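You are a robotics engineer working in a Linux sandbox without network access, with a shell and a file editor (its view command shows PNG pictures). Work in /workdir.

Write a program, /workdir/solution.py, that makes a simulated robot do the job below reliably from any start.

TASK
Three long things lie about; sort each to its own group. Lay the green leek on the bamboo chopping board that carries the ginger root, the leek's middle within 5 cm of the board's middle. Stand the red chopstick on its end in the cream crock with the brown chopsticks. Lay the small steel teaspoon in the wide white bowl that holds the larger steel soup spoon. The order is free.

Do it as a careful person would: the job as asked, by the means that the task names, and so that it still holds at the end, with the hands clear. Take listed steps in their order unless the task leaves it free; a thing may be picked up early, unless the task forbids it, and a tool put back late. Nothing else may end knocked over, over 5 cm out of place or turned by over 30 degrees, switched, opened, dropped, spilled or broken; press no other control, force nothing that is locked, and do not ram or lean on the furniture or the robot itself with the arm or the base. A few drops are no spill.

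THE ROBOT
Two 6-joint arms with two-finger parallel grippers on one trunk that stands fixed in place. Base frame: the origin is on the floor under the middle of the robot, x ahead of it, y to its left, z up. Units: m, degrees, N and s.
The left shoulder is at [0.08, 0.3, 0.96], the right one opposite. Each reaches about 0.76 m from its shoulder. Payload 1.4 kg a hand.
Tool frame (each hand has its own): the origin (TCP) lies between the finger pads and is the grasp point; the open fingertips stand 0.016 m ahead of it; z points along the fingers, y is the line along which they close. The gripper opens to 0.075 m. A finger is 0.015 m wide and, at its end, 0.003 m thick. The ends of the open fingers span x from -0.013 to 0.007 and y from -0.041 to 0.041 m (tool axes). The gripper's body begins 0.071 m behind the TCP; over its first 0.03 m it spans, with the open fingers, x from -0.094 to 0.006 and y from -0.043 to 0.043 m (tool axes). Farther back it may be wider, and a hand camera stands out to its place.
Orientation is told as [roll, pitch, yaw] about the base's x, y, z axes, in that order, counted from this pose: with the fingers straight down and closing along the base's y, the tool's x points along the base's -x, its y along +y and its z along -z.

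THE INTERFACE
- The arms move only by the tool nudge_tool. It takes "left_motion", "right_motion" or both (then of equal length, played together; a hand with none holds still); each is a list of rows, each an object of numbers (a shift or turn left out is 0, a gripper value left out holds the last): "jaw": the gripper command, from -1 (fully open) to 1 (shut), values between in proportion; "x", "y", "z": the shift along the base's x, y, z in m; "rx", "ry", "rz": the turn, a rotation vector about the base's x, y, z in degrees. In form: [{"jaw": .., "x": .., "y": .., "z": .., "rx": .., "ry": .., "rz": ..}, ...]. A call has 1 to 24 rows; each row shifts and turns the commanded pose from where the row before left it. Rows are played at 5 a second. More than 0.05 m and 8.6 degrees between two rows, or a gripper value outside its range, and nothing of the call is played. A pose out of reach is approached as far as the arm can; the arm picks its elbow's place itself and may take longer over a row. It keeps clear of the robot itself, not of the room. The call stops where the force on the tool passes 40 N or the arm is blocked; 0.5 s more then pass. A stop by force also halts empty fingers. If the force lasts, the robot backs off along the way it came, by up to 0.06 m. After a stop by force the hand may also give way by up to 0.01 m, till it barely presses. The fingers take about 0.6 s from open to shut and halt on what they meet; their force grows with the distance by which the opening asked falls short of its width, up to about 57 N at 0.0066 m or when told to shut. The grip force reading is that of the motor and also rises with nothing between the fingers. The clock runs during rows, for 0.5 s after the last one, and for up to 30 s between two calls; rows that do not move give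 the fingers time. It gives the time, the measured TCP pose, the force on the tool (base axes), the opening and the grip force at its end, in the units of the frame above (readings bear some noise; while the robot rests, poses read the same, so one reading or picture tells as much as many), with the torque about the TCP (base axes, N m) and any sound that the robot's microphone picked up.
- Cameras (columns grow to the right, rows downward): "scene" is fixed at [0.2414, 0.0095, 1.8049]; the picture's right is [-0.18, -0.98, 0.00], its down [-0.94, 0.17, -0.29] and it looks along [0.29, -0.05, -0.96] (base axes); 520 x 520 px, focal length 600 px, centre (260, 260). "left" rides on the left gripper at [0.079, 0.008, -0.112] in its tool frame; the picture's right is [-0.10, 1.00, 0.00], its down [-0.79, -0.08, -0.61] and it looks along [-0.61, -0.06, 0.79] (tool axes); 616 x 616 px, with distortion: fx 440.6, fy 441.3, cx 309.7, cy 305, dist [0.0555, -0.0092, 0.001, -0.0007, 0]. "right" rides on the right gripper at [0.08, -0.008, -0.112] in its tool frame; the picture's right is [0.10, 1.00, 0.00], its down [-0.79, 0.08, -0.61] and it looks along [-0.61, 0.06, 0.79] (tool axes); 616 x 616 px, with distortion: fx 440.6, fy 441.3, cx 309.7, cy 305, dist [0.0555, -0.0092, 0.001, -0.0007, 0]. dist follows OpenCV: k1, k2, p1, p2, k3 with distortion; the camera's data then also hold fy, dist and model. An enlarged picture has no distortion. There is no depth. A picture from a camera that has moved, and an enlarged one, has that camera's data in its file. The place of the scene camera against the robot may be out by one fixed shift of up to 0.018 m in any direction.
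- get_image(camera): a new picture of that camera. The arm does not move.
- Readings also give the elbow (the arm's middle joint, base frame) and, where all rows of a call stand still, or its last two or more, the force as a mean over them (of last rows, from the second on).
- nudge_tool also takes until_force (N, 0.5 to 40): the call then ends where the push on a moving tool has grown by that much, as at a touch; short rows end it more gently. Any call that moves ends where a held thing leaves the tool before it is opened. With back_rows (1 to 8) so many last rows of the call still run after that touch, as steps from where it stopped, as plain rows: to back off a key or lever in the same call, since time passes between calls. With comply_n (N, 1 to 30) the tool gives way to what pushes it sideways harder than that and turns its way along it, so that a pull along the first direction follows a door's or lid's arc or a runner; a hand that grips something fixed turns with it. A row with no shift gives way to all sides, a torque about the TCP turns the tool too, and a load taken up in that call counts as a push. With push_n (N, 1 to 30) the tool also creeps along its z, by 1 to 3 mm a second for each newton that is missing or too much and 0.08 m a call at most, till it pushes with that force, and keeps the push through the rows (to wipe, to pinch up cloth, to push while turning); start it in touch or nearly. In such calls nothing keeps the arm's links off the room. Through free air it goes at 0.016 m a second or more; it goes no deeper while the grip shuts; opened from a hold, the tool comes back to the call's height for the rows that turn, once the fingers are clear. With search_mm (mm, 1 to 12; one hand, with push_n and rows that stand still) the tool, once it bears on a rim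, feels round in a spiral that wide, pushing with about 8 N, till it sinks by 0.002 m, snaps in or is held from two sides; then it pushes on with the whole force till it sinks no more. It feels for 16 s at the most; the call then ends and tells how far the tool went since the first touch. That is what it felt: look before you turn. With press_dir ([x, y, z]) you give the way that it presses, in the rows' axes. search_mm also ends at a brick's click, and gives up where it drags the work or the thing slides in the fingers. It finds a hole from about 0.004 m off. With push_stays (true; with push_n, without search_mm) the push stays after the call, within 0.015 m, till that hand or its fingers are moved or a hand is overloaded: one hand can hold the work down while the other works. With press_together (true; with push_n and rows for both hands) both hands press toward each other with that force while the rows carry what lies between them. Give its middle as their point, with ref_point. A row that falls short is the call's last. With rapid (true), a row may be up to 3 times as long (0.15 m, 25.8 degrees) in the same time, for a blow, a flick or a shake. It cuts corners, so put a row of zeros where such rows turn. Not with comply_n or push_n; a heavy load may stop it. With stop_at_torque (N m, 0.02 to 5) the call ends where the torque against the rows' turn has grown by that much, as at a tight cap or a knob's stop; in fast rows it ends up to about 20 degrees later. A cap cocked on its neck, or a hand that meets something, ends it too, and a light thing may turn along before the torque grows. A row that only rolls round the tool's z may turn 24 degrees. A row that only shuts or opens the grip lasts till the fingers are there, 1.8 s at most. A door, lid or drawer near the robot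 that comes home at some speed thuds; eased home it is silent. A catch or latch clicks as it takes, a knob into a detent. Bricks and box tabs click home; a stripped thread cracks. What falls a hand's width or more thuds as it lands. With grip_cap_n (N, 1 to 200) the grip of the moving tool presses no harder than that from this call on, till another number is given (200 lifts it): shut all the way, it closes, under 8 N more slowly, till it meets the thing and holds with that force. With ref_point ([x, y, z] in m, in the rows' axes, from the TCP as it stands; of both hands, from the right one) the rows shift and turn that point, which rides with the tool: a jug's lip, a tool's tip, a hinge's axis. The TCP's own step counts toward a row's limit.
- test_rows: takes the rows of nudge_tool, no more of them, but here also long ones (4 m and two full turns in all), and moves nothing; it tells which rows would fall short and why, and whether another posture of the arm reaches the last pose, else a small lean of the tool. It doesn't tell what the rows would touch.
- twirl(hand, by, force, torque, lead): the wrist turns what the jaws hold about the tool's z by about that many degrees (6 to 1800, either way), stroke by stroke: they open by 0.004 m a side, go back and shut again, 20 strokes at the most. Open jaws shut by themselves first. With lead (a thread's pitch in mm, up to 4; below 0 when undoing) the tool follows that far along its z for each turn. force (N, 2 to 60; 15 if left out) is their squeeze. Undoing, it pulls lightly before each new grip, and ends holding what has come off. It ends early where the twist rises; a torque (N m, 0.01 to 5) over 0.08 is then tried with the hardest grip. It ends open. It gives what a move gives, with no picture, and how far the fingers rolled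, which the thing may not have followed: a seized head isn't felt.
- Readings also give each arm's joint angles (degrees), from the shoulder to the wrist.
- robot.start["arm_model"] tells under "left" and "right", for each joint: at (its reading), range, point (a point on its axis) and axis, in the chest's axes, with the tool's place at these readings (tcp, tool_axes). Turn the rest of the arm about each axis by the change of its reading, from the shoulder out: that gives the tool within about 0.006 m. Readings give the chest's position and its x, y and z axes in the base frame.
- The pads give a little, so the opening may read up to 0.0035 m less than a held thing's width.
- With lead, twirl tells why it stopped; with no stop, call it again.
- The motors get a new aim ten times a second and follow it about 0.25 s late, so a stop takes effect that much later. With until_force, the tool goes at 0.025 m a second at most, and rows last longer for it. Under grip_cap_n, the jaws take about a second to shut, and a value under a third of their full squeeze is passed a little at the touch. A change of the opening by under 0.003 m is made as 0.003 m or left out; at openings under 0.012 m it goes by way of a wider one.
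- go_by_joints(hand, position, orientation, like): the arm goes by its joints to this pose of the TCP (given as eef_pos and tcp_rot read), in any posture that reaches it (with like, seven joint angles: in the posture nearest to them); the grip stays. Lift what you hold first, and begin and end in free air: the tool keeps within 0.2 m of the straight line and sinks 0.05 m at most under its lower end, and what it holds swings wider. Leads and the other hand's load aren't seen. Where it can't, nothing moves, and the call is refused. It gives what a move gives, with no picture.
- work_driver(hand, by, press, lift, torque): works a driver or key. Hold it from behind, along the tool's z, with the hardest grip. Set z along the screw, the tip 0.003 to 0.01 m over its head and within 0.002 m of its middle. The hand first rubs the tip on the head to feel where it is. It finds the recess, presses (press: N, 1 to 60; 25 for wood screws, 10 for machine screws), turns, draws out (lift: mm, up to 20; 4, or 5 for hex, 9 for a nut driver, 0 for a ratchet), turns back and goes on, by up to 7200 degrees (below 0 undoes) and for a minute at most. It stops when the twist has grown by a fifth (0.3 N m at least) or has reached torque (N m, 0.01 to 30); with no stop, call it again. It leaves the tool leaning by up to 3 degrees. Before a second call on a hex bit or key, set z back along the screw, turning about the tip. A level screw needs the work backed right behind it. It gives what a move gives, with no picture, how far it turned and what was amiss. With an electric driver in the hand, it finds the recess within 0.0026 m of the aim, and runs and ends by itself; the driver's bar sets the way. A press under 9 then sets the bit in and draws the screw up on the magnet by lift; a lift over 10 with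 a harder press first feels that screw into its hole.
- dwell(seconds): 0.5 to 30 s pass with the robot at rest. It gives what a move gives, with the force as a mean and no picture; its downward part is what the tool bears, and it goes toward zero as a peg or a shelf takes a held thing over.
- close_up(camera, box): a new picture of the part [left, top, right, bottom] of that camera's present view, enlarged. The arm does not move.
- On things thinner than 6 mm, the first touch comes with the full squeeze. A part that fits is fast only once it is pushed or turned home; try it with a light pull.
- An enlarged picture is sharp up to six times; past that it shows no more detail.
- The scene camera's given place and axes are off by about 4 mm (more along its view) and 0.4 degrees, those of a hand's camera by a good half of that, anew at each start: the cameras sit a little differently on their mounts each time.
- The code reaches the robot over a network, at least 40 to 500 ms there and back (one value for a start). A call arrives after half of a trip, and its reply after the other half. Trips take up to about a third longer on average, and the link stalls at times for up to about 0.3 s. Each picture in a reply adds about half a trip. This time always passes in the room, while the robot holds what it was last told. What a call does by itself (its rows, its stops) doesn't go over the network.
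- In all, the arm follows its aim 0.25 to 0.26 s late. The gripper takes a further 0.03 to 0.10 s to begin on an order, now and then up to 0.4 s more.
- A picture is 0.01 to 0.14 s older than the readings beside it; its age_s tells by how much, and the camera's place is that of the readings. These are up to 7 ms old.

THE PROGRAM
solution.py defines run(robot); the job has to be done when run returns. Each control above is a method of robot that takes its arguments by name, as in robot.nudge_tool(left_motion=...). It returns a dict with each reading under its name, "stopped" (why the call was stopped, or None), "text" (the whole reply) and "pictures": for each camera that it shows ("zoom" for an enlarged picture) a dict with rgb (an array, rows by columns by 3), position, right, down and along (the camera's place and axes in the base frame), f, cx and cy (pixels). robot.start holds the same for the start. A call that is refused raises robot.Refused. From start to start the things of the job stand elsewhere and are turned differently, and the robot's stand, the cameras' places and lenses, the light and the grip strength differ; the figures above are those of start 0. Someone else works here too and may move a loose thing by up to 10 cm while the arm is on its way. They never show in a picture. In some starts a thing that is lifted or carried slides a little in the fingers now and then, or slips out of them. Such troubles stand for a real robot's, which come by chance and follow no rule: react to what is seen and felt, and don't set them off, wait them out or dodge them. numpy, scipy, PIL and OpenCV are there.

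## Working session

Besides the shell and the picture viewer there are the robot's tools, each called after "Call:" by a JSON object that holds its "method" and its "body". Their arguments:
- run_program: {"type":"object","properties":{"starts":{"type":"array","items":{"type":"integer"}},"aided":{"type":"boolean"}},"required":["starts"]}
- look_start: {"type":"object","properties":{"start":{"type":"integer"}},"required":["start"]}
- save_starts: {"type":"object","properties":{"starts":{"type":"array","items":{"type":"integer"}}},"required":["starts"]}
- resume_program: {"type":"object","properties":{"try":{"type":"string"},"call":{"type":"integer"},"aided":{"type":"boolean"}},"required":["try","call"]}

Start 0 reads:
time: 0.0
left_eef_pos: [0.3967, 0.2974, 0.885]
left_tcp_rot: [-0.4, 0.0, -0.6]
left_wrist_force: [0.5, 0.0, 0.1]
left_wrist_torque: [-0.04, -0.01, 0.02]
left_grip_width: 0.075
left_gripper_force: 0.0
left_joint angles: [0.3, 26.7, 0.0, 93.3, 60.0, 89.6, -0.3]
left_elbow: [0.199, 0.299, 1.196]
right_eef_pos: [0.3064, -0.2981, 0.8845]
right_tcp_rot: [0.5, -0.2, 0.4]
right_wrist_force: [0.6, 0.7, -0.2]
right_wrist_torque: [0.0, -0.05, 0.03]
right_grip_width: 0.075
right_gripper_force: 0.1
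right_joint angles: [0.2, 7.9, 0.0, 118.3, 53.6, 89.5, -0.3]
right_elbow: [0.117, -0.3001, 1.2209]
chest position: [0.0, 0.0, 0.9601]
chest axes: [[1.0, 0.0, 0.0], [0.0, 1.0, 0.0], [0.0, 0.0, 1.0]]
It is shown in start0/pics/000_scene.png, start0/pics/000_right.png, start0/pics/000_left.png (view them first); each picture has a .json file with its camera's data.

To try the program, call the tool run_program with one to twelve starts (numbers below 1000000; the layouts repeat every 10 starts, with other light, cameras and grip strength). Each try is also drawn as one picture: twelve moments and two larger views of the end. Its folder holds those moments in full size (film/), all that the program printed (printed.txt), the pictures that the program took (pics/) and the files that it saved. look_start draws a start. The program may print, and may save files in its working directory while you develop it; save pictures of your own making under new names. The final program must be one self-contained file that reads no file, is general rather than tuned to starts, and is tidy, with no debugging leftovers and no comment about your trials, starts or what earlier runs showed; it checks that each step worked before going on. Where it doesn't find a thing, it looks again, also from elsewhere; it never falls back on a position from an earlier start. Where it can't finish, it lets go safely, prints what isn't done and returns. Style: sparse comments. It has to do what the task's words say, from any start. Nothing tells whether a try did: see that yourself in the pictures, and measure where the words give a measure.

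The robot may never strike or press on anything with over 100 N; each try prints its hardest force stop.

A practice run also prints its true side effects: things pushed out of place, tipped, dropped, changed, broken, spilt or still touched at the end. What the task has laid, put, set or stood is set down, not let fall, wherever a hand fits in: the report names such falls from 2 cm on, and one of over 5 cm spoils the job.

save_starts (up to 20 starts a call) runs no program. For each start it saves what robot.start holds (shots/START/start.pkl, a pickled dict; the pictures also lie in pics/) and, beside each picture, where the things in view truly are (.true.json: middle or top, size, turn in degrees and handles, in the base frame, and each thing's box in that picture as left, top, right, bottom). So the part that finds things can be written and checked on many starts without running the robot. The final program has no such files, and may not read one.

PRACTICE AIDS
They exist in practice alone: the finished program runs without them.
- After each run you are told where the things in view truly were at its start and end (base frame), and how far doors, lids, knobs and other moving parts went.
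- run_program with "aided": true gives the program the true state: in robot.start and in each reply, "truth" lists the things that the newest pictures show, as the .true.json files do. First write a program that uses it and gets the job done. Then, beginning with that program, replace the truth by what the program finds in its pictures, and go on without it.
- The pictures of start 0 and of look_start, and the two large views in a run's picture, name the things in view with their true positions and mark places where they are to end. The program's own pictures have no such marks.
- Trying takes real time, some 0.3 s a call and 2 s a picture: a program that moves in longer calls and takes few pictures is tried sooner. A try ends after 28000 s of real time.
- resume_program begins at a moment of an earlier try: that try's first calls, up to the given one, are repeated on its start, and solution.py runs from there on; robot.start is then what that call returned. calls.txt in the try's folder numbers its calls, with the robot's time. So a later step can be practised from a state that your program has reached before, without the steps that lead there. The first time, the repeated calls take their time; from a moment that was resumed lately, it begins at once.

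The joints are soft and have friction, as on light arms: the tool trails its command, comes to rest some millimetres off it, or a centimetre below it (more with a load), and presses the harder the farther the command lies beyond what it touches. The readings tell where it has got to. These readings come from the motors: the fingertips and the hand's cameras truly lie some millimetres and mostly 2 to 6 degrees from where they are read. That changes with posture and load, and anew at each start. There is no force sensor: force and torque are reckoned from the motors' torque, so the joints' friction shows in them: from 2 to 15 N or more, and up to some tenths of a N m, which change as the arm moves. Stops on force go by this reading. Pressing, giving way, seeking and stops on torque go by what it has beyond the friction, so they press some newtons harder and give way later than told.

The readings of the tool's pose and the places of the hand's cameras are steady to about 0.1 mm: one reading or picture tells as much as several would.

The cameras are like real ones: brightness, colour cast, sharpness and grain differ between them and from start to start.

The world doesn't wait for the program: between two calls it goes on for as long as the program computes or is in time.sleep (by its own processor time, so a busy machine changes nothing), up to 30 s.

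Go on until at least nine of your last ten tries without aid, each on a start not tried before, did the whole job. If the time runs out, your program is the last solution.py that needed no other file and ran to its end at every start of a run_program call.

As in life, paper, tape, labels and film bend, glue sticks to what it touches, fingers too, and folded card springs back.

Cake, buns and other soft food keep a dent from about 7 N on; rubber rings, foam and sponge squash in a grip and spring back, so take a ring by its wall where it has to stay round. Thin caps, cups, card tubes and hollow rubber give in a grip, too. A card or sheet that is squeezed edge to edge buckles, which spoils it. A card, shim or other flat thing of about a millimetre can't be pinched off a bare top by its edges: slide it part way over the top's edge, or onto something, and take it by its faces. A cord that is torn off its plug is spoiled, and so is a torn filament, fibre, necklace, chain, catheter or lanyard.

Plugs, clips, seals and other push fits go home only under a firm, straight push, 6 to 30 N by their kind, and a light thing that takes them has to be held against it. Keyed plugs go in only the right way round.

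```bash
cd /workdir; ls -laR . | head -50; cat start0/pics/*.json; nproc; python3 -c "import numpy, scipy, cv2, PIL; print(numpy.__version__, scipy.__version__, cv2.__version__, PIL.__version__)"; pip list 2>/dev/null
```

```text
.:
total 16
drwxr-xr-x  4 agent agent 4096 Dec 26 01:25 .
drwxr-xr-x 22 root  root  4096 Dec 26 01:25 ..
drwxr-xr-x  2 agent agent 4096 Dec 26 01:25 pics
drwxr-xr-x  3 agent agent 4096 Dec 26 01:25 start0

./pics:
total 8
drwxr-xr-x 2 agent agent 4096 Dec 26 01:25 .
drwxr-xr-x 4 agent agent 4096 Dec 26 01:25 ..

./start0:
total 12
drwxr-xr-x 3 agent agent 4096 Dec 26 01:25 .
drwxr-xr-x 4 agent agent 4096 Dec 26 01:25 ..
drwxr-xr-x 2 agent agent 4096 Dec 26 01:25 pics

./start0/pics:
total 1640
drwxr-xr-x 2 agent agent   4096 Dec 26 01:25 .
drwxr-xr-x 3 agent agent   4096 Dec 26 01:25 ..
-rw-r--r-- 1 agent agent    275 Jan  1  1970 000_left.json
-rw-r--r-- 1 agent agent 533759 Jan  1  1970 000_left.png
-rw-r--r-- 1 agent agent    277 Jan  1  1970 000_right.json
-rw-r--r-- 1 agent agent 564193 Jan  1  1970 000_right.png
-rw-r--r-- 1 agent agent    195 Jan  1  1970 000_scene.json
-rw-r--r-- 1 agent agent 554509 Jan  1  1970 000_scene.png
{"position": [0.3175, 0.3073, 0.997], "right": [0.1098, 0.9939, -0.0071], "down": [0.7855, -0.0824, 0.6133], "along": [0.609, -0.073, -0.7898], "f": 440.6, "cx": 309.7, "cy": 305.0, "fy": 441.3, "dist": [0.0555, -0.0092, 0.001, -0.0007, 0], "model": "radial", "age_s": 0.029}{"position": [0.2264, -0.3077, 0.9967], "right": [-0.1035, 0.9946, 0.0069], "down": [0.7838, 0.0773, 0.6161], "along": [0.6123, 0.0692, -0.7876], "f": 440.6, "cx": 309.7, "cy": 305.0, "fy": 441.3, "dist": [0.0555, -0.0092, 0.001, -0.0007, 0], "model": "radial", "age_s": 0.035}{"position": [0.2414, 0.0095, 1.8049], "right": [-0.18, -0.9837, 0.0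], "down": [-0.9404, 0.172, -0.2933], "along": [0.2885, -0.0528, -0.956], "f": 599.7, "cx": 260.0, "cy": 260.0, "age_s": 0.102}2
2.3.5 1.16.1 4.12.0 12.3.0
```

View /workdir/start0/pics/000_scene.png

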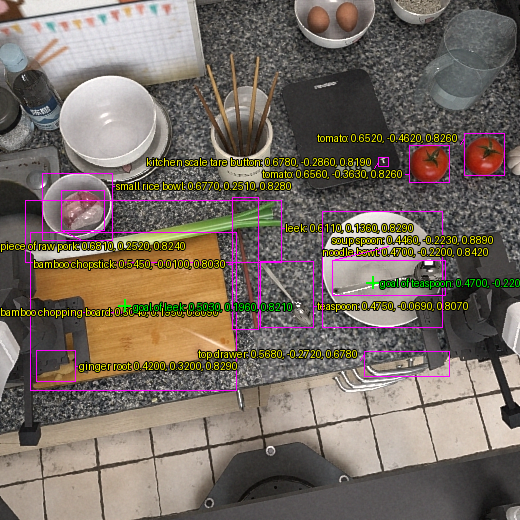

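View /workdir/start0/pics/000_left.png

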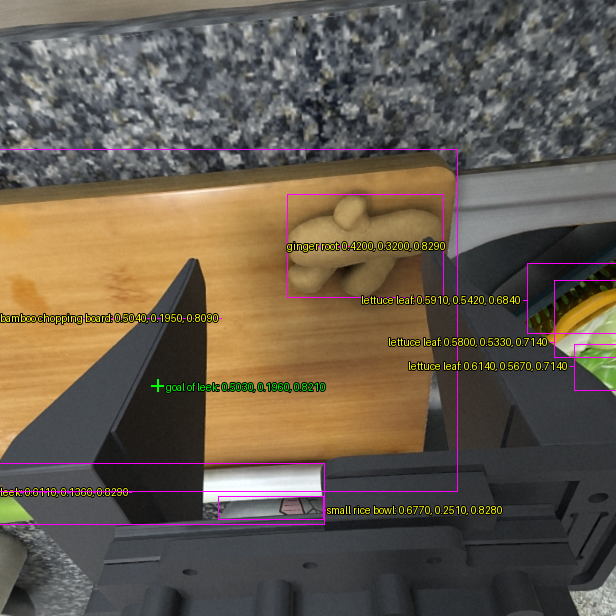

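View /workdir/start0/pics/000_right.png

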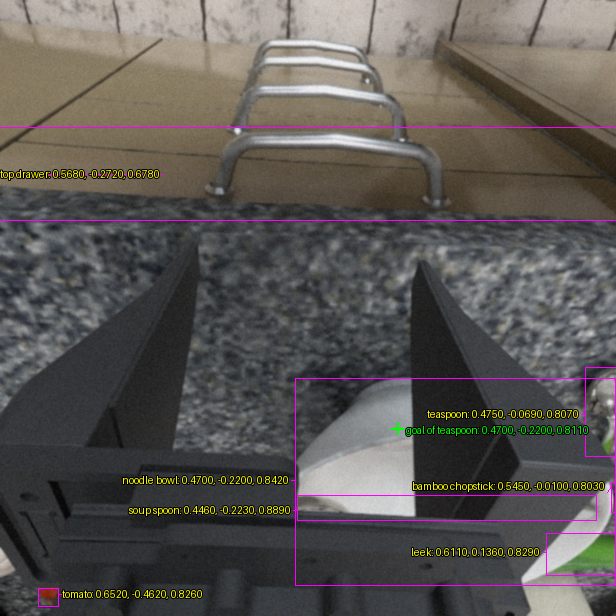

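Call:
{"method": "save_starts", "body": {"starts": [0,1,2,3,4,5,6,7,8,9,10,11,12,13,14,15,16,17,18,19]}}

```text
shots/0: start.pkl, pics/000_scene.true.json, pics/000_right.true.json, pics/000_left.true.json
shots/1: start.pkl, pics/000_scene.true.json, pics/000_right.true.json, pics/000_left.true.json
shots/2: start.pkl, pics/000_scene.true.json, pics/000_right.true.json, pics/000_left.true.json
shots/3: start.pkl, pics/000_scene.true.json, pics/000_right.true.json, pics/000_left.true.json
shots/4: start.pkl, pics/000_scene.true.json, pics/000_right.true.json, pics/000_left.true.json
shots/5: start.pkl, pics/000_scene.true.json, pics/000_right.true.json, pics/000_left.true.json
shots/6: start.pkl, pics/000_scene.true.json, pics/000_right.true.json, pics/000_left.true.json
shots/7: start.pkl, pics/000_scene.true.json, pics/000_right.true.json, pics/000_left.true.json
shots/8: start.pkl, pics/000_scene.true.json, pics/000_right.true.json, pics/000_left.true.json
shots/9: start.pkl, pics/000_scene.true.json, pics/000_right.true.json, pics/000_left.true.json
shots/10: start.pkl, pics/000_scene.true.json, pics/000_right.true.json, pics/000_left.true.json
shots/11: start.pkl, pics/000_scene.true.json, pics/000_right.true.json, pics/000_left.true.json
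shots/12: start.pkl, pics/000_scene.true.json, pics/000_right.true.json, pics/000_left.true.json
shots/13: start.pkl, pics/000_scene.true.json, pics/000_right.true.json, pics/000_left.true.json
shots/14: start.pkl, pics/000_scene.true.json, pics/000_right.true.json, pics/000_left.true.json
shots/15: start.pkl, pics/000_scene.true.json, pics/000_right.true.json, pics/000_left.true.json
shots/16: start.pkl, pics/000_scene.true.json, pics/000_right.true.json, pics/000_left.true.json
shots/17: start.pkl, pics/000_scene.true.json, pics/000_right.true.json, pics/000_left.true.json
shots/18: start.pkl, pics/000_scene.true.json, pics/000_right.true.json, pics/000_left.true.json
shots/19: start.pkl, pics/000_scene.true.json, pics/000_right.true.json, pics/000_left.true.json
```

```bash
cd /workdir; ls -R shots/0; python3 - <<'E'
import pickle, json
d=pickle.load(open('shots/0/start.pkl','rb'))
for k,v in d.items():
    if k=='pictures':
        for c,p in v.items(): print(c,{a:(b.shape if hasattr(b,'shape') and a=='rgb' else b) for a,b in p.items()})
    else: print(k,repr(v))
print(open('shots/0/pics/000_scene.true.json').read())
E
```

```text
shots/0:
pics
start.pkl

shots/0/pics:
000_left.json
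000_left.png
000_left.true.json
000_right.json
000_right.png
000_right.true.json
000_scene.json
000_scene.png
000_scene.true.json
stopped None
text 'time: 0.0\nleft_eef_pos: [0.3967, 0.2974, 0.885]\nleft_tcp_rot: [-0.4, 0.0, -0.6]\nleft_wrist_force: [0.5, 0.0, 0.1]\nleft_wrist_torque: [-0.04, -0.01, 0.02]\nleft_grip_width: 0.075\nleft_gripper_force: 0.0\nleft_joint angles: [0.3, 26.7, 0.0, 93.3, 60.0, 89.6, -0.3]\nleft_elbow: [0.199, 0.299, 1.196]\nright_eef_pos: [0.3064, -0.2981, 0.8845]\nright_tcp_rot: [0.5, -0.2, 0.4]\nright_wrist_force: [0.6, 0.7, -0.2]\nright_wrist_torque: [0.0, -0.05, 0.03]\nright_grip_width: 0.075\nright_gripper_force: 0.1\nright_joint angles: [0.2, 7.9, 0.0, 118.3, 53.6, 89.5, -0.3]\nright_elbow: [0.117, -0.3001, 1.2209]\nchest position: [0.0, 0.0, 0.9601]\nchest axes: [[1.0, 0.0, 0.0], [0.0, 1.0, 0.0], [0.0, 0.0, 1.0]]'
time 0.0
left_eef_pos [0.3967, 0.2974, 0.885]
left_tcp_rot [-0.4, 0.0, -0.6]
left_wrist_force [0.5, 0.0, 0.1]
left_wrist_torque [-0.04, -0.01, 0.02]
left_grip_width 0.075
left_gripper_force 0.0
left_joint angles [0.3, 26.7, 0.0, 93.3, 60.0, 89.6, -0.3]
left_elbow [0.199, 0.299, 1.196]
right_eef_pos [0.3064, -0.2981, 0.8845]
right_tcp_rot [0.5, -0.2, 0.4]
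right_wrist_force [0.6, 0.7, -0.2]
right_wrist_torque [0.0, -0.05, 0.03]
right_grip_width 0.075
right_gripper_force 0.1
right_joint angles [0.2, 7.9, 0.0, 118.3, 53.6, 89.5, -0.3]
right_elbow [0.117, -0.3001, 1.2209]
chest position [0.0, 0.0, 0.9601]
chest axes [[1.0, 0.0, 0.0], [0.0, 1.0, 0.0], [0.0, 0.0, 1.0]]
scene {'position': array([0.2414, 0.0095, 1.8049]), 'right': array([-0.18  , -0.9837,  0.    ]), 'down': array([-0.9404,  0.172 , -0.2933]), 'along': array([ 0.2885, -0.0528, -0.956 ]), 'f': 599.7, 'cx': 260.0, 'cy': 260.0, 'age_s': 0.102, 'rgb': (520, 520, 3)}
right {'position': array([ 0.2264, -0.3077,  0.9967]), 'right': array([-0.1035,  0.9946,  0.0069]), 'down': array([0.7838, 0.0773, 0.6161]), 'along': array([ 0.6123,  0.0692, -0.7876]), 'f': 440.6, 'cx': 309.7, 'cy': 305.0, 'fy': 441.3, 'dist': array([ 0.0555, -0.0092,  0.001 , -0.0007,  0.    ]), 'model': 'radial', 'age_s': 0.035, 'rgb': (616, 616, 3)}
left {'position': array([0.3175, 0.3073, 0.997 ]), 'right': array([ 0.1098,  0.9939, -0.0071]), 'down': array([ 0.7855, -0.0824,  0.6133]), 'along': array([ 0.609 , -0.073 , -0.7898]), 'f': 440.6, 'cx': 309.7, 'cy': 305.0, 'fy': 441.3, 'dist': array([ 0.0555, -0.0092,  0.001 , -0.0007,  0.    ]), 'model': 'radial', 'age_s': 0.029, 'rgb': (616, 616, 3)}
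arm_model {'left': {'at': [0.29, 26.7, 0.0, 93.29, 60.01, 89.62, -0.34], 'range': [[-148.0, 173.0], [-88.0, 118.0], [0.0, 0.0], [2.0, 175.0], [-88.0, 88.0], [2.0, 178.0], [-118.0, 118.0]], 'point': [[0.06, 0.3, -0.0409], [0.08, 0.2999, 0.0], [0.08, 0.2999, 0.0], [0.1986, 0.2993, 0.2358], [0.4408, 0.2981, 0.1653], [0.4803, 0.2979, 0.0913], [0.4408, 0.2979, 0.056]], 'axis': [[0.0, 0.0, -1.0], [0.005, 1.0, 0.0], [0.0, 0.0, 0.0], [0.005, 1.0, 0.0], [0.005, 1.0, 0.0], [1.0, -0.005, -0.0001], [0.0001, 0.0066, 1.0]], 'slides': [False, False, False, False, False, False, False], 'tcp': [0.3968, 0.2975, -0.075], 'tool_axes': [[-0.9999, 0.011, 0.0001], [0.011, 0.9999, -0.0066], [-0.0001, -0.0066, -1.0]]}, 'right': {'at': [0.17, 7.95, 0.0, 118.3, 53.56, 89.53, -0.28], 'range': [[-148.0, 173.0], [-88.0, 118.0], [0.0, 0.0], [2.0, 175.0], [-88.0, 88.0], [2.0, 178.0], [-118.0, 118.0]], 'point': [[0.06, -0.3, -0.0409], [0.08, -0.2999, 0.0], [0.08, -0.2999, 0.0], [0.1165, -0.2998, 0.2615], [0.3496, -0.2991, 0.165], [0.3893, -0.299, 0.0911], [0.3499, -0.2989, 0.0557]], 'axis': [[0.0, 0.0, 1.0], [-0.0029, 1.0, 0.0], [0.0, 0.0, 0.0], [-0.0029, 1.0, 0.0], [-0.0029, 1.0, 0.0], [-1.0, -0.0029, -0.0033], [0.0033, 0.0082, -1.0]], 'slides': [False, False, False, False, False, False, False], 'tcp': [0.3064, -0.2981, -0.0755], 'tool_axes': [[-1.0, -0.0078, -0.0033], [-0.0078, 0.9999, 0.0082], [0.0033, 0.0082, -1.0]]}}
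{"time_s": 0.0, "things": [{"name": "leek", "centre": [0.611, 0.136, 0.829], "size": [0.436, 0.044, 0.023], "yaw": -90.0, "tilt": 0, "foot_top_z": [0.818, 0.841], "box": [25, 200, 281, 262]}, {"name": "bamboo chopping board", "centre": [0.504, 0.195, 0.809], "size": [0.333, 0.229, 0.018], "yaw": -90.0, "tilt": 0, "foot_top_z": [0.8, 0.818], "box": [30, 232, 236, 390]}, {"name": "bamboo chopstick", "centre": [0.545, -0.01, 0.803], "size": [0.24, 0.006, 0.006], "yaw": 0.0, "tilt": 0, "foot_top_z": [0.8, 0.806], "box": [232, 197, 258, 329]}, {"name": "teaspoon", "centre": [0.475, -0.069, 0.807], "size": [0.14, 0.029, 0.014], "yaw": -155.0, "tilt": 0, "foot_top_z": [0.8, 0.814], "handles": [[0.492, -0.061, 0.807]], "box": [260, 261, 313, 327]}, {"name": "noodle bowl", "centre": [0.47, -0.22, 0.842], "size": [0.19, 0.187, 0.085], "yaw": -90.0, "tilt": 0, "foot_top_z": [0.8, 0.885], "box": [322, 211, 442, 327]}, {"name": "ginger root", "centre": [0.42, 0.32, 0.829], "size": [0.07, 0.05, 0.021], "yaw": -90.0, "tilt": 0, "foot_top_z": [0.818, 0.839], "box": [36, 350, 75, 381]}, {"name": "soup spoon", "centre": [0.446, -0.223, 0.889], "size": [0.177, 0.045, 0.018], "yaw": -91.0, "tilt": 1, "foot_top_z": [0.878, 0.899], "handles": [[0.446, -0.198, 0.889]], "box": [332, 260, 445, 295]}, {"name": "small rice bowl", "centre": [0.677, 0.251, 0.828], "size": [0.116, 0.116, 0.057], "yaw": -110.0, "tilt": 0, "foot_top_z": [0.8, 0.857], "box": [42, 173, 112, 240]}, {"name": "piece of raw pork", "centre": [0.681, 0.252, 0.824], "corners": [[0.71, 0.235, 0.826], [0.687, 0.287, 0.823], [0.649, 0.275, 0.823], [0.658, 0.223, 0.826]], "top_z": 0.845, "box": [61, 190, 104, 230]}, {"name": "top drawer", "centre": [0.568, -0.272, 0.678], "handles": [[0.32, -0.272, 0.694]], "moves": "slides", "axis":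 [-1.0, 0.0, 0.0], "now": 0.0, "shut_open": [0.0, 0.475], "box": [364, 351, 449, 376]}, {"name": "lettuce leaf", "centre": [0.58, 0.533, 0.714], "size": [0.146, 0.046, 0.018], "yaw": 138.0, "tilt": 0, "foot_top_z": [0.705, 0.723]}, {"name": "tomato", "centre": [0.656, -0.363, 0.826], "corners": [[0.686, -0.376, 0.827], [0.669, -0.333, 0.824], [0.627, -0.346, 0.83], [0.641, -0.391, 0.826]], "top_z": 0.852, "box": [409, 145, 449, 182]}, {"name": "lettuce leaf", "centre": [0.591, 0.542, 0.684], "size": [0.145, 0.064, 0.013], "yaw": -43.0, "tilt": 0, "foot_top_z": [0.678, 0.691]}, {"name": "kitchen scale tare button", "centre": [0.678, -0.286, 0.819], "handles": [[0.678, -0.286, 0.821]], "moves": "slides", "axis": [0.0, 0.0, -1.0], "now": -0.0, "shut_open": [0.0, 0.002], "box": [378, 157, 388, 166]}, {"name": "lettuce leaf", "centre": [0.614, 0.567, 0.714], "size": [0.174, 0.046, 0.018], "yaw": -43.0, "tilt": 0, "foot_top_z": [0.705, 0.723]}, {"name": "tomato", "centre": [0.652, -0.462, 0.826], "corners": [[0.682, -0.45, 0.822], [0.64, -0.432, 0.826], [0.621, -0.474, 0.825], [0.666, -0.492, 0.824]], "top_z": 0.853, "box": [464, 133, 504, 175]}]}
```

```bash
cd /workdir; mkdir -p v; python3 - <<'E'
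import pickle, numpy as np
from PIL import Image
for g,ss in enumerate([range(0,4),range(4,8),range(8,12)]):
    W=Image.new('RGB',(1560,1560))
    for i,s in enumerate(ss):
        d=pickle.load(open(f'shots/{s}/start.pkl','rb'))
        im=Image.fromarray(d['pictures']['scene']['rgb']).resize((780,780),Image.LANCZOS)
        W.paste(im,((i%2)*780,(i//2)*780))
    W.save(f'v/sc{g}.png')
E
```

```text
(no output)
```

View /workdir/v/sc0.png

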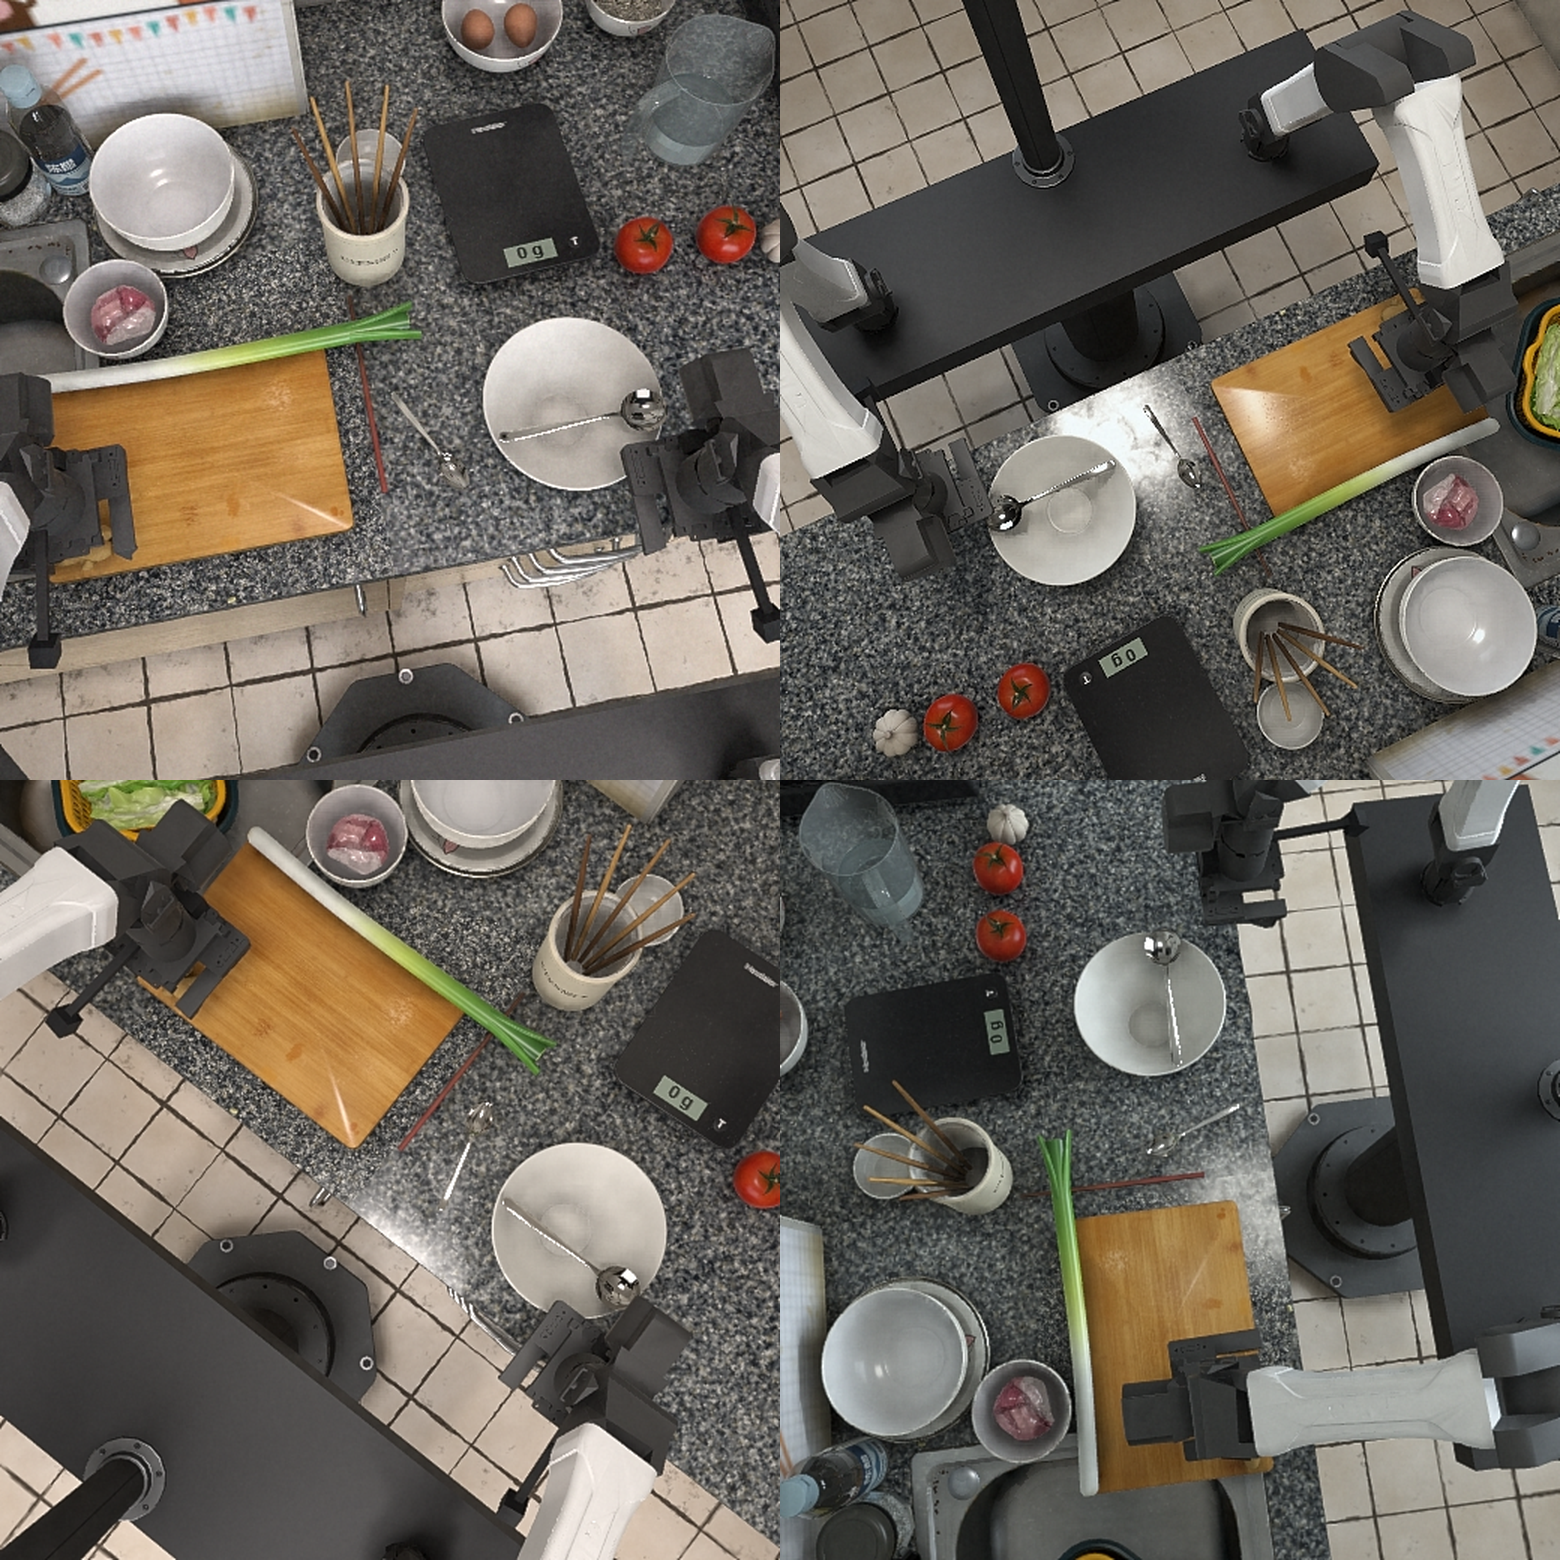

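View /workdir/v/sc1.png

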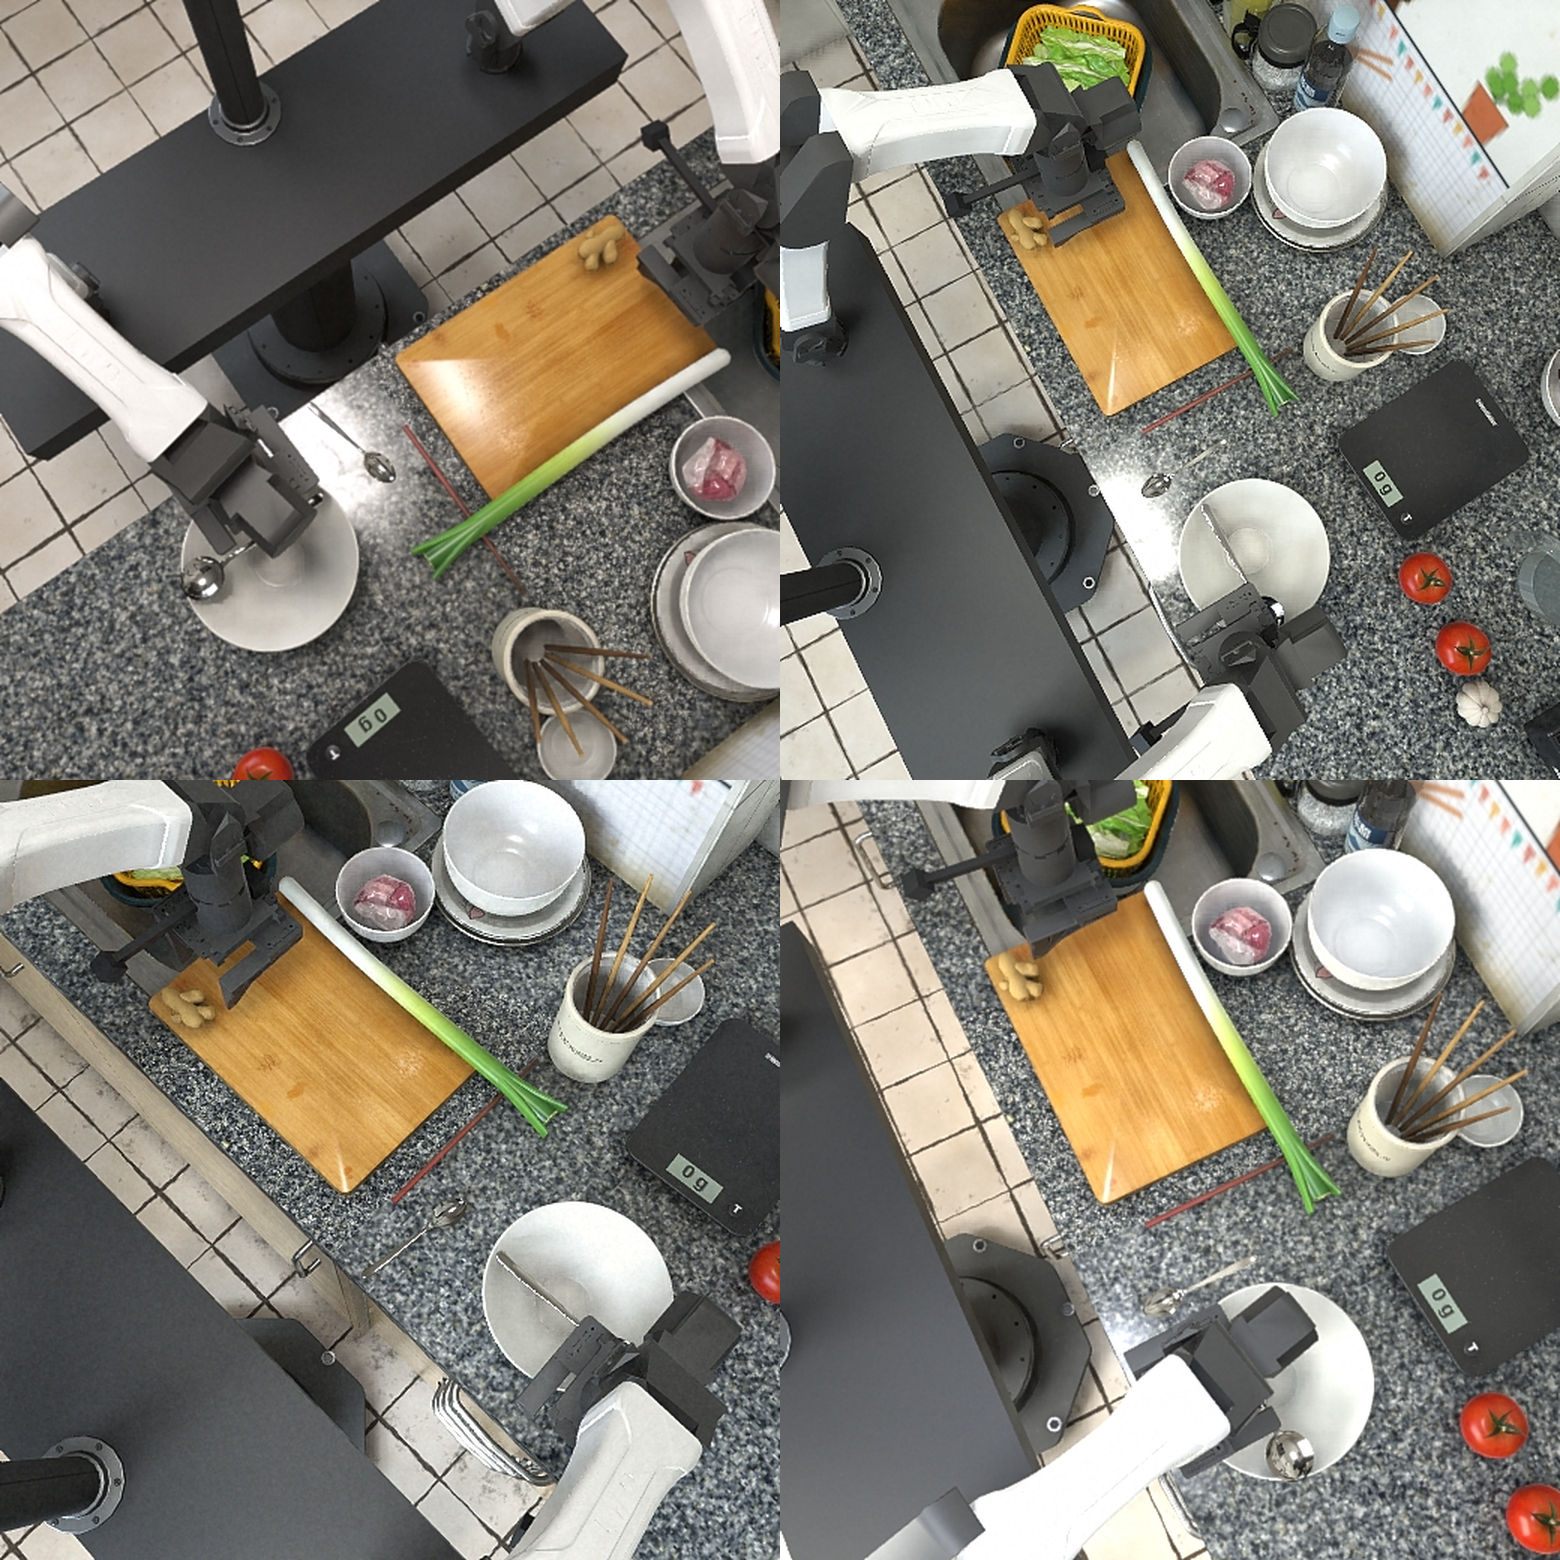

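```bash
cd /workdir; python3 - <<'E'
import pickle, json, numpy as np
names=['leek','bamboo chopping board','bamboo chopstick','teaspoon','noodle bowl','ginger root','soup spoon','small rice bowl']
T={}
for s in range(20):
    T[s]={}
    for c in ['left','right','scene']:
        for t in json.load(open(f'shots/{s}/pics/000_{c}.true.json'))['things']: T[s][t['name']]=t
for n in names:
    print(n)
    for s in range(20):
        t=T[s].get(n)
        if t and (s<10 or n=='teaspoon'): print('  ',s,t['centre'],t.get('size'),t.get('yaw'),t.get('tilt'),t.get('foot_top_z'),t.get('handles',''))
print(set(n for s in T for n in T[s]))
for s in range(20):
    d=pickle.load(open(f'shots/{s}/start.pkl','rb'))
    p=d['pictures']['scene']
    print(s,p['position'],p['along'],p['f'],p['rgb'].shape,d['left_eef_pos'],d['right_eef_pos'],d['chest position'],d['pictures']['left']['f'],d['pictures']['left']['rgb'].shape)
E
```

```text
leek
   0 [0.611, 0.136, 0.829] [0.436, 0.044, 0.023] -90.0 0 [0.818, 0.841] 
   1 [0.561, 0.186, 0.829] [0.436, 0.044, 0.023] -90.0 0 [0.818, 0.841] 
   2 [0.611, 0.136, 0.829] [0.436, 0.044, 0.023] -90.0 0 [0.818, 0.841] 
   3 [0.611, 0.186, 0.829] [0.436, 0.044, 0.023] -90.0 0 [0.818, 0.841] 
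   4 [0.524, 0.078, 0.829] [0.436, 0.044, 0.023] -91.0 0 [0.818, 0.841] 
   5 [0.561, 0.136, 0.829] [0.436, 0.044, 0.023] -90.0 0 [0.818, 0.841] 
   6 [0.561, 0.136, 0.829] [0.436, 0.044, 0.023] -90.0 0 [0.818, 0.841] 
   7 [0.561, 0.086, 0.829] [0.436, 0.044, 0.023] -90.0 0 [0.818, 0.841] 
   8 [0.561, 0.186, 0.829] [0.436, 0.044, 0.023] -90.0 0 [0.818, 0.841] 
   9 [0.611, 0.136, 0.829] [0.436, 0.044, 0.023] -90.0 0 [0.818, 0.841] 
bamboo chopping board
   0 [0.504, 0.195, 0.809] [0.333, 0.229, 0.018] -90.0 0 [0.8, 0.818] 
   1 [0.454, 0.245, 0.809] [0.333, 0.229, 0.018] -90.0 0 [0.8, 0.818] 
   2 [0.504, 0.195, 0.809] [0.333, 0.229, 0.018] -90.0 0 [0.8, 0.818] 
   3 [0.504, 0.245, 0.809] [0.333, 0.229, 0.018] -90.0 0 [0.8, 0.818] 
   4 [0.418, 0.139, 0.809] [0.333, 0.229, 0.018] -91.0 0 [0.8, 0.818] 
   5 [0.454, 0.195, 0.809] [0.333, 0.229, 0.018] -90.0 0 [0.8, 0.818] 
   6 [0.454, 0.195, 0.809] [0.333, 0.229, 0.018] -90.0 0 [0.8, 0.818] 
   7 [0.454, 0.145, 0.809] [0.333, 0.229, 0.018] -90.0 0 [0.8, 0.818] 
   8 [0.454, 0.245, 0.809] [0.333, 0.229, 0.018] -90.0 0 [0.8, 0.818] 
   9 [0.504, 0.195, 0.809] [0.333, 0.229, 0.018] -90.0 0 [0.8, 0.818] 
bamboo chopstick
   0 [0.545, -0.01, 0.803] [0.24, 0.006, 0.006] 0.0 0 [0.8, 0.806] 
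   1 [0.495, 0.04, 0.803] [0.24, 0.006, 0.006] 0.0 0 [0.8, 0.806] 
   2 [0.545, -0.01, 0.803] [0.24, 0.006, 0.006] 0.0 0 [0.8, 0.806] 
   3 [0.545, 0.04, 0.803] [0.24, 0.006, 0.006] 0.0 0 [0.8, 0.806] 
   4 [0.495, -0.06, 0.803] [0.24, 0.006, 0.006] 0.0 0 [0.8, 0.806] 
   5 [0.495, -0.01, 0.803] [0.24, 0.006, 0.006] 0.0 0 [0.8, 0.806] 
   6 [0.495, -0.01, 0.803] [0.24, 0.006, 0.006] 0.0 0 [0.8, 0.806] 
   7 [0.495, -0.06, 0.803] [0.24, 0.006, 0.006] 0.0 0 [0.8, 0.806] 
   8 [0.495, 0.04, 0.803] [0.24, 0.006, 0.006] 0.0 0 [0.8, 0.806] 
   9 [0.545, -0.01, 0.803] [0.24, 0.006, 0.006] 0.0 0 [0.8, 0.806] 
teaspoon
   0 [0.475, -0.069, 0.807] [0.14, 0.029, 0.014] -155.0 0 [0.8, 0.814] [[0.492, -0.061, 0.807]]
   1 [0.398, -0.006, 0.807] [0.14, 0.029, 0.014] 8.0 0 [0.8, 0.814] [[0.379, -0.009, 0.807]]
   2 [0.466, -0.074, 0.807] [0.14, 0.029, 0.014] 15.0 0 [0.8, 0.814] [[0.447, -0.079, 0.807]]
   3 [0.431, -0.021, 0.807] [0.14, 0.029, 0.014] 23.0 0 [0.8, 0.814] [[0.413, -0.029, 0.807]]
   4 [0.354, -0.123, 0.807] [0.14, 0.029, 0.014] 12.0 0 [0.8, 0.814] [[0.335, -0.127, 0.807]]
   5 [0.402, -0.081, 0.807] [0.14, 0.029, 0.014] -176.0 0 [0.8, 0.814] [[0.421, -0.08, 0.807]]
   6 [0.36, -0.056, 0.807] [0.14, 0.029, 0.014] -10.0 0 [0.8, 0.814] [[0.341, -0.053, 0.807]]
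   7 [0.401, -0.146, 0.807] [0.14, 0.029, 0.014] 180.0 0 [0.8, 0.814] [[0.42, -0.146, 0.807]]
   8 [0.342, -0.027, 0.807] [0.14, 0.029, 0.014] 163.0 0 [0.8, 0.814] [[0.361, -0.033, 0.807]]
   9 [0.476, -0.082, 0.807] [0.14, 0.029, 0.014] -6.0 0 [0.8, 0.814] [[0.457, -0.08, 0.807]]
   10 [0.475, -0.069, 0.807] [0.14, 0.029, 0.014] -155.0 0 [0.8, 0.814] [[0.492, -0.061, 0.807]]
   11 [0.398, -0.006, 0.807] [0.14, 0.029, 0.014] 8.0 0 [0.8, 0.814] [[0.379, -0.009, 0.807]]
   12 [0.466, -0.074, 0.807] [0.14, 0.029, 0.014] 15.0 0 [0.8, 0.814] [[0.447, -0.079, 0.807]]
   13 [0.431, -0.021, 0.807] [0.14, 0.029, 0.014] 23.0 0 [0.8, 0.814] [[0.413, -0.029, 0.807]]
   14 [0.354, -0.123, 0.807] [0.14, 0.029, 0.014] 12.0 0 [0.8, 0.814] [[0.335, -0.127, 0.807]]
   15 [0.402, -0.081, 0.807] [0.14, 0.029, 0.014] -176.0 0 [0.8, 0.814] [[0.421, -0.08, 0.807]]
   16 [0.36, -0.056, 0.807] [0.14, 0.029, 0.014] -10.0 0 [0.8, 0.814] [[0.341, -0.053, 0.807]]
   17 [0.401, -0.146, 0.807] [0.14, 0.029, 0.014] 180.0 0 [0.8, 0.814] [[0.42, -0.146, 0.807]]
   18 [0.342, -0.027, 0.807] [0.14, 0.029, 0.014] 163.0 0 [0.8, 0.814] [[0.361, -0.033, 0.807]]
   19 [0.476, -0.082, 0.807] [0.14, 0.029, 0.014] -6.0 0 [0.8, 0.814] [[0.457, -0.08, 0.807]]
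noodle bowl
   0 [0.47, -0.22, 0.842] [0.19, 0.187, 0.085] -90.0 0 [0.8, 0.885] 
   1 [0.42, -0.17, 0.842] [0.19, 0.187, 0.085] -90.0 0 [0.8, 0.885] 
   2 [0.47, -0.22, 0.842] [0.19, 0.187, 0.085] -90.0 0 [0.8, 0.885] 
   3 [0.47, -0.17, 0.842] [0.19, 0.187, 0.085] -90.0 0 [0.8, 0.885] 
   4 [0.42, -0.27, 0.842] [0.19, 0.187, 0.085] -90.0 0 [0.8, 0.885] 
   5 [0.42, -0.22, 0.842] [0.19, 0.187, 0.085] -90.0 0 [0.8, 0.885] 
   6 [0.42, -0.22, 0.842] [0.19, 0.187, 0.085] -90.0 0 [0.8, 0.885] 
   7 [0.42, -0.27, 0.842] [0.19, 0.187, 0.085] -90.0 0 [0.8, 0.885] 
   8 [0.42, -0.17, 0.842] [0.19, 0.187, 0.085] -90.0 0 [0.8, 0.885] 
   9 [0.47, -0.22, 0.842] [0.19, 0.187, 0.085] -90.0 0 [0.8, 0.885] 
ginger root
   0 [0.42, 0.32, 0.829] [0.07, 0.05, 0.021] -90.0 0 [0.818, 0.839] 
   1 [0.37, 0.37, 0.829] [0.07, 0.05, 0.021] -90.0 0 [0.818, 0.839] 
   2 [0.42, 0.32, 0.829] [0.07, 0.05, 0.021] -90.0 0 [0.818, 0.839] 
   3 [0.42, 0.37, 0.829] [0.07, 0.05, 0.021] -90.0 0 [0.818, 0.839] 
   4 [0.337, 0.265, 0.829] [0.07, 0.05, 0.021] -91.0 0 [0.818, 0.839] 
   5 [0.37, 0.32, 0.829] [0.07, 0.05, 0.021] -90.0 0 [0.818, 0.839] 
   6 [0.37, 0.32, 0.829] [0.07, 0.05, 0.021] -90.0 0 [0.818, 0.839] 
   7 [0.37, 0.27, 0.829] [0.07, 0.05, 0.021] -90.0 0 [0.818, 0.839] 
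   8 [0.37, 0.37, 0.829] [0.07, 0.05, 0.021] -90.0 0 [0.818, 0.839] 
   9 [0.42, 0.32, 0.829] [0.07, 0.05, 0.021] -90.0 0 [0.818, 0.839] 
soup spoon
   0 [0.446, -0.223, 0.889] [0.177, 0.045, 0.018] -91.0 1 [0.878, 0.899] [[0.446, -0.198, 0.889]]
   1 [0.396, -0.173, 0.889] [0.177, 0.045, 0.018] -91.0 1 [0.878, 0.899] [[0.396, -0.148, 0.889]]
   2 [0.446, -0.223, 0.889] [0.177, 0.045, 0.018] -91.0 1 [0.878, 0.899] [[0.446, -0.198, 0.889]]
   3 [0.446, -0.173, 0.889] [0.177, 0.045, 0.018] -91.0 1 [0.878, 0.899] [[0.446, -0.148, 0.889]]
   4 [0.396, -0.273, 0.889] [0.177, 0.045, 0.018] -91.0 1 [0.878, 0.899] [[0.396, -0.248, 0.889]]
   5 [0.396, -0.223, 0.889] [0.177, 0.045, 0.018] -91.0 1 [0.878, 0.899] [[0.396, -0.198, 0.889]]
   6 [0.396, -0.223, 0.889] [0.177, 0.045, 0.018] -91.0 1 [0.878, 0.899] [[0.396, -0.198, 0.889]]
   7 [0.396, -0.273, 0.889] [0.177, 0.045, 0.018] -91.0 1 [0.878, 0.899] [[0.396, -0.248, 0.889]]
   8 [0.396, -0.173, 0.889] [0.177, 0.045, 0.018] -91.0 1 [0.878, 0.899] [[0.396, -0.148, 0.889]]
   9 [0.446, -0.223, 0.889] [0.177, 0.045, 0.018] -91.0 1 [0.878, 0.899] [[0.446, -0.198, 0.889]]
small rice bowl
   0 [0.677, 0.251, 0.828] [0.116, 0.116, 0.057] -110.0 0 [0.8, 0.857] 
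   1 [0.627, 0.301, 0.828] [0.116, 0.116, 0.057] -110.0 0 [0.8, 0.857] 
   2 [0.677, 0.251, 0.828] [0.116, 0.116, 0.057] -110.0 0 [0.8, 0.857] 
   3 [0.677, 0.301, 0.828] [0.116, 0.116, 0.057] -110.0 0 [0.8, 0.857] 
   4 [0.627, 0.201, 0.828] [0.116, 0.116, 0.057] -110.0 0 [0.8, 0.857] 
   5 [0.627, 0.251, 0.828] [0.116, 0.116, 0.057] -110.0 0 [0.8, 0.857] 
   6 [0.627, 0.251, 0.828] [0.116, 0.116, 0.057] -110.0 0 [0.8, 0.857] 
   7 [0.627, 0.201, 0.828] [0.116, 0.116, 0.057] -110.0 0 [0.8, 0.857] 
   8 [0.627, 0.301, 0.828] [0.116, 0.116, 0.057] -110.0 0 [0.8, 0.857] 
   9 [0.677, 0.251, 0.828] [0.116, 0.116, 0.057] -110.0 0 [0.8, 0.857] 
{'ginger root', 'yellow draining basket', 'small rice bowl', 'scrap of leek skin', 'large soup bowl', 'bamboo chopping board', 'garlic bulb', 'bamboo chopstick', 'top drawer', 'leek', 'lettuce leaf', 'crock', 'soup spoon', 'tomato', 'teaspoon', 'piece of raw pork', 'kitchen scale tare button', 'noodle bowl'}
0 [0.2414 0.0095 1.8049] [ 0.2885 -0.0528 -0.956 ] 599.7 (520, 520, 3) [0.3967, 0.2974, 0.885] [0.3064, -0.2981, 0.8845] [0.0, 0.0, 0.9601] 440.6 (616, 616, 3)
1 [ 0.5122 -0.0674  1.8435] [-0.1722  0.0796 -0.9818] 491.0 (520, 520, 3) [0.3957, 0.3004, 0.8866] [0.3054, -0.2999, 0.8838] [0.0002, -0.0, 0.96] 440.6 (616, 616, 3)
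2 [ 0.3501 -0.0636  1.8256] [ 0.0565  0.0444 -0.9974] 574.7 (520, 520, 3) [0.3963, 0.2995, 0.8848] [0.3034, -0.3002, 0.8842] [-0.0001, 0.0, 0.9598] 440.6 (616, 616, 3)
3 [0.5041 0.2138 1.8397] [-0.0222 -0.1822 -0.983 ] 529.2 (520, 520, 3) [0.3996, 0.3029, 0.8847] [0.305, -0.3003, 0.8838] [-0.0, 0.0, 0.9602] 440.6 (616, 616, 3)
4 [ 0.4939 -0.1657  1.829 ] [-0.1605  0.1153 -0.9803] 573.6 (520, 520, 3) [0.3936, 0.2994, 0.8886] [0.2999, -0.2442, 0.8844] [0.0, -0.0003, 0.9601] 440.6 (616, 616, 3)
5 [ 0.3694 -0.1075  1.825 ] [ 0.0681  0.1228 -0.9901] 486.5 (520, 520, 3) [0.3975, 0.2977, 0.886] [0.306, -0.3002, 0.8845] [0.0, 0.0, 0.9601] 440.6 (616, 616, 3)
6 [ 0.1935 -0.1851  1.7787] [ 0.2036  0.199  -0.9586] 596.9 (520, 520, 3) [0.3973, 0.2997, 0.885] [0.3062, -0.3021, 0.8843] [0.0001, 0.0001, 0.96] 440.6 (616, 616, 3)
7 [ 0.3229 -0.229   1.8063] [ 0.1064  0.2188 -0.97  ] 597.2 (520, 520, 3) [0.398, 0.2973, 0.8852] [0.3003, -0.2458, 0.8844] [0.0, 0.0001, 0.9601] 440.6 (616, 616, 3)
8 [ 0.373  -0.0109  1.8542] [ 0.0149  0.0375 -0.9992] 535.6 (520, 520, 3) [0.3971, 0.2997, 0.8858] [0.3065, -0.3002, 0.884] [0.0001, -0.0, 0.9599] 440.6 (616, 616, 3)
9 [ 0.3624 -0.2163  1.7963] [ 0.0944  0.2178 -0.9714] 586.9 (520, 520, 3) [0.3995, 0.3027, 0.8851] [0.3048, -0.2984, 0.8841] [-0.0002, -0.0, 0.9601] 440.6 (616, 616, 3)
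10 [0.2589 0.0593 1.8093] [ 0.1798 -0.1346 -0.9744] 587.0 (520, 520, 3) [0.3971, 0.303, 0.8855] [0.3065, -0.2981, 0.8845] [-0.0001, -0.0, 0.9599] 440.6 (616, 616, 3)
11 [0.4844 0.0865 1.8555] [-0.143  -0.0828 -0.9863] 551.9 (520, 520, 3) [0.3969, 0.3005, 0.8874] [0.3056, -0.3025, 0.8842] [-0.0, -0.0, 0.9601] 440.6 (616, 616, 3)
12 [0.2051 0.0983 1.7891] [ 0.2503 -0.1858 -0.9502] 583.6 (520, 520, 3) [0.3966, 0.2995, 0.885] [0.3033, -0.3003, 0.884] [-0.0001, -0.0001, 0.96] 440.6 (616, 616, 3)
13 [0.5612 0.2799 1.8211] [-0.1036 -0.2641 -0.9589] 481.7 (520, 520, 3) [0.3998, 0.3008, 0.8854] [0.3052, -0.3024, 0.8843] [0.0, -0.0, 0.9601] 440.6 (616, 616, 3)
14 [ 0.6696 -0.11    2.1634] [-0.2251  0.0712 -0.9717] 714.3 (520, 520, 3) [0.3941, 0.3023, 0.8898] [0.2996, -0.2463, 0.8843] [-0.0001, -0.0002, 0.96] 440.6 (616, 616, 3)
15 [0.3129 0.0204 1.8305] [ 0.1095 -0.0776 -0.991 ] 524.4 (520, 520, 3) [0.3977, 0.3011, 0.8858] [0.3061, -0.3, 0.8845] [0.0, -0.0, 0.9601] 440.6 (616, 616, 3)
16 [0.5204 0.2332 1.8031] [-0.1228 -0.2636 -0.9568] 480.4 (520, 520, 3) [0.3971, 0.3014, 0.8854] [0.3059, -0.3004, 0.8842] [0.0, 0.0001, 0.9601] 440.6 (616, 616, 3)
17 [ 0.6059 -0.4186  2.1034] [-0.1675  0.2893 -0.9425] 714.3 (520, 520, 3) [0.3981, 0.2994, 0.8855] [0.3, -0.2441, 0.8844] [-0.0001, 0.0001, 0.96] 440.6 (616, 616, 3)
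18 [ 0.2479 -0.2342  1.7947] [ 0.1528  0.2883 -0.9453] 621.0 (520, 520, 3) [0.3969, 0.3034, 0.8856] [0.3068, -0.3007, 0.8845] [-0.0001, -0.0, 0.96] 440.6 (616, 616, 3)
19 [ 0.226  -0.0691  1.7943] [ 0.2629  0.0828 -0.9613] 576.5 (520, 520, 3) [0.3987, 0.299, 0.8843] [0.3047, -0.2985, 0.8841] [-0.0, 0.0001, 0.9601] 440.6 (616, 616, 3)
```

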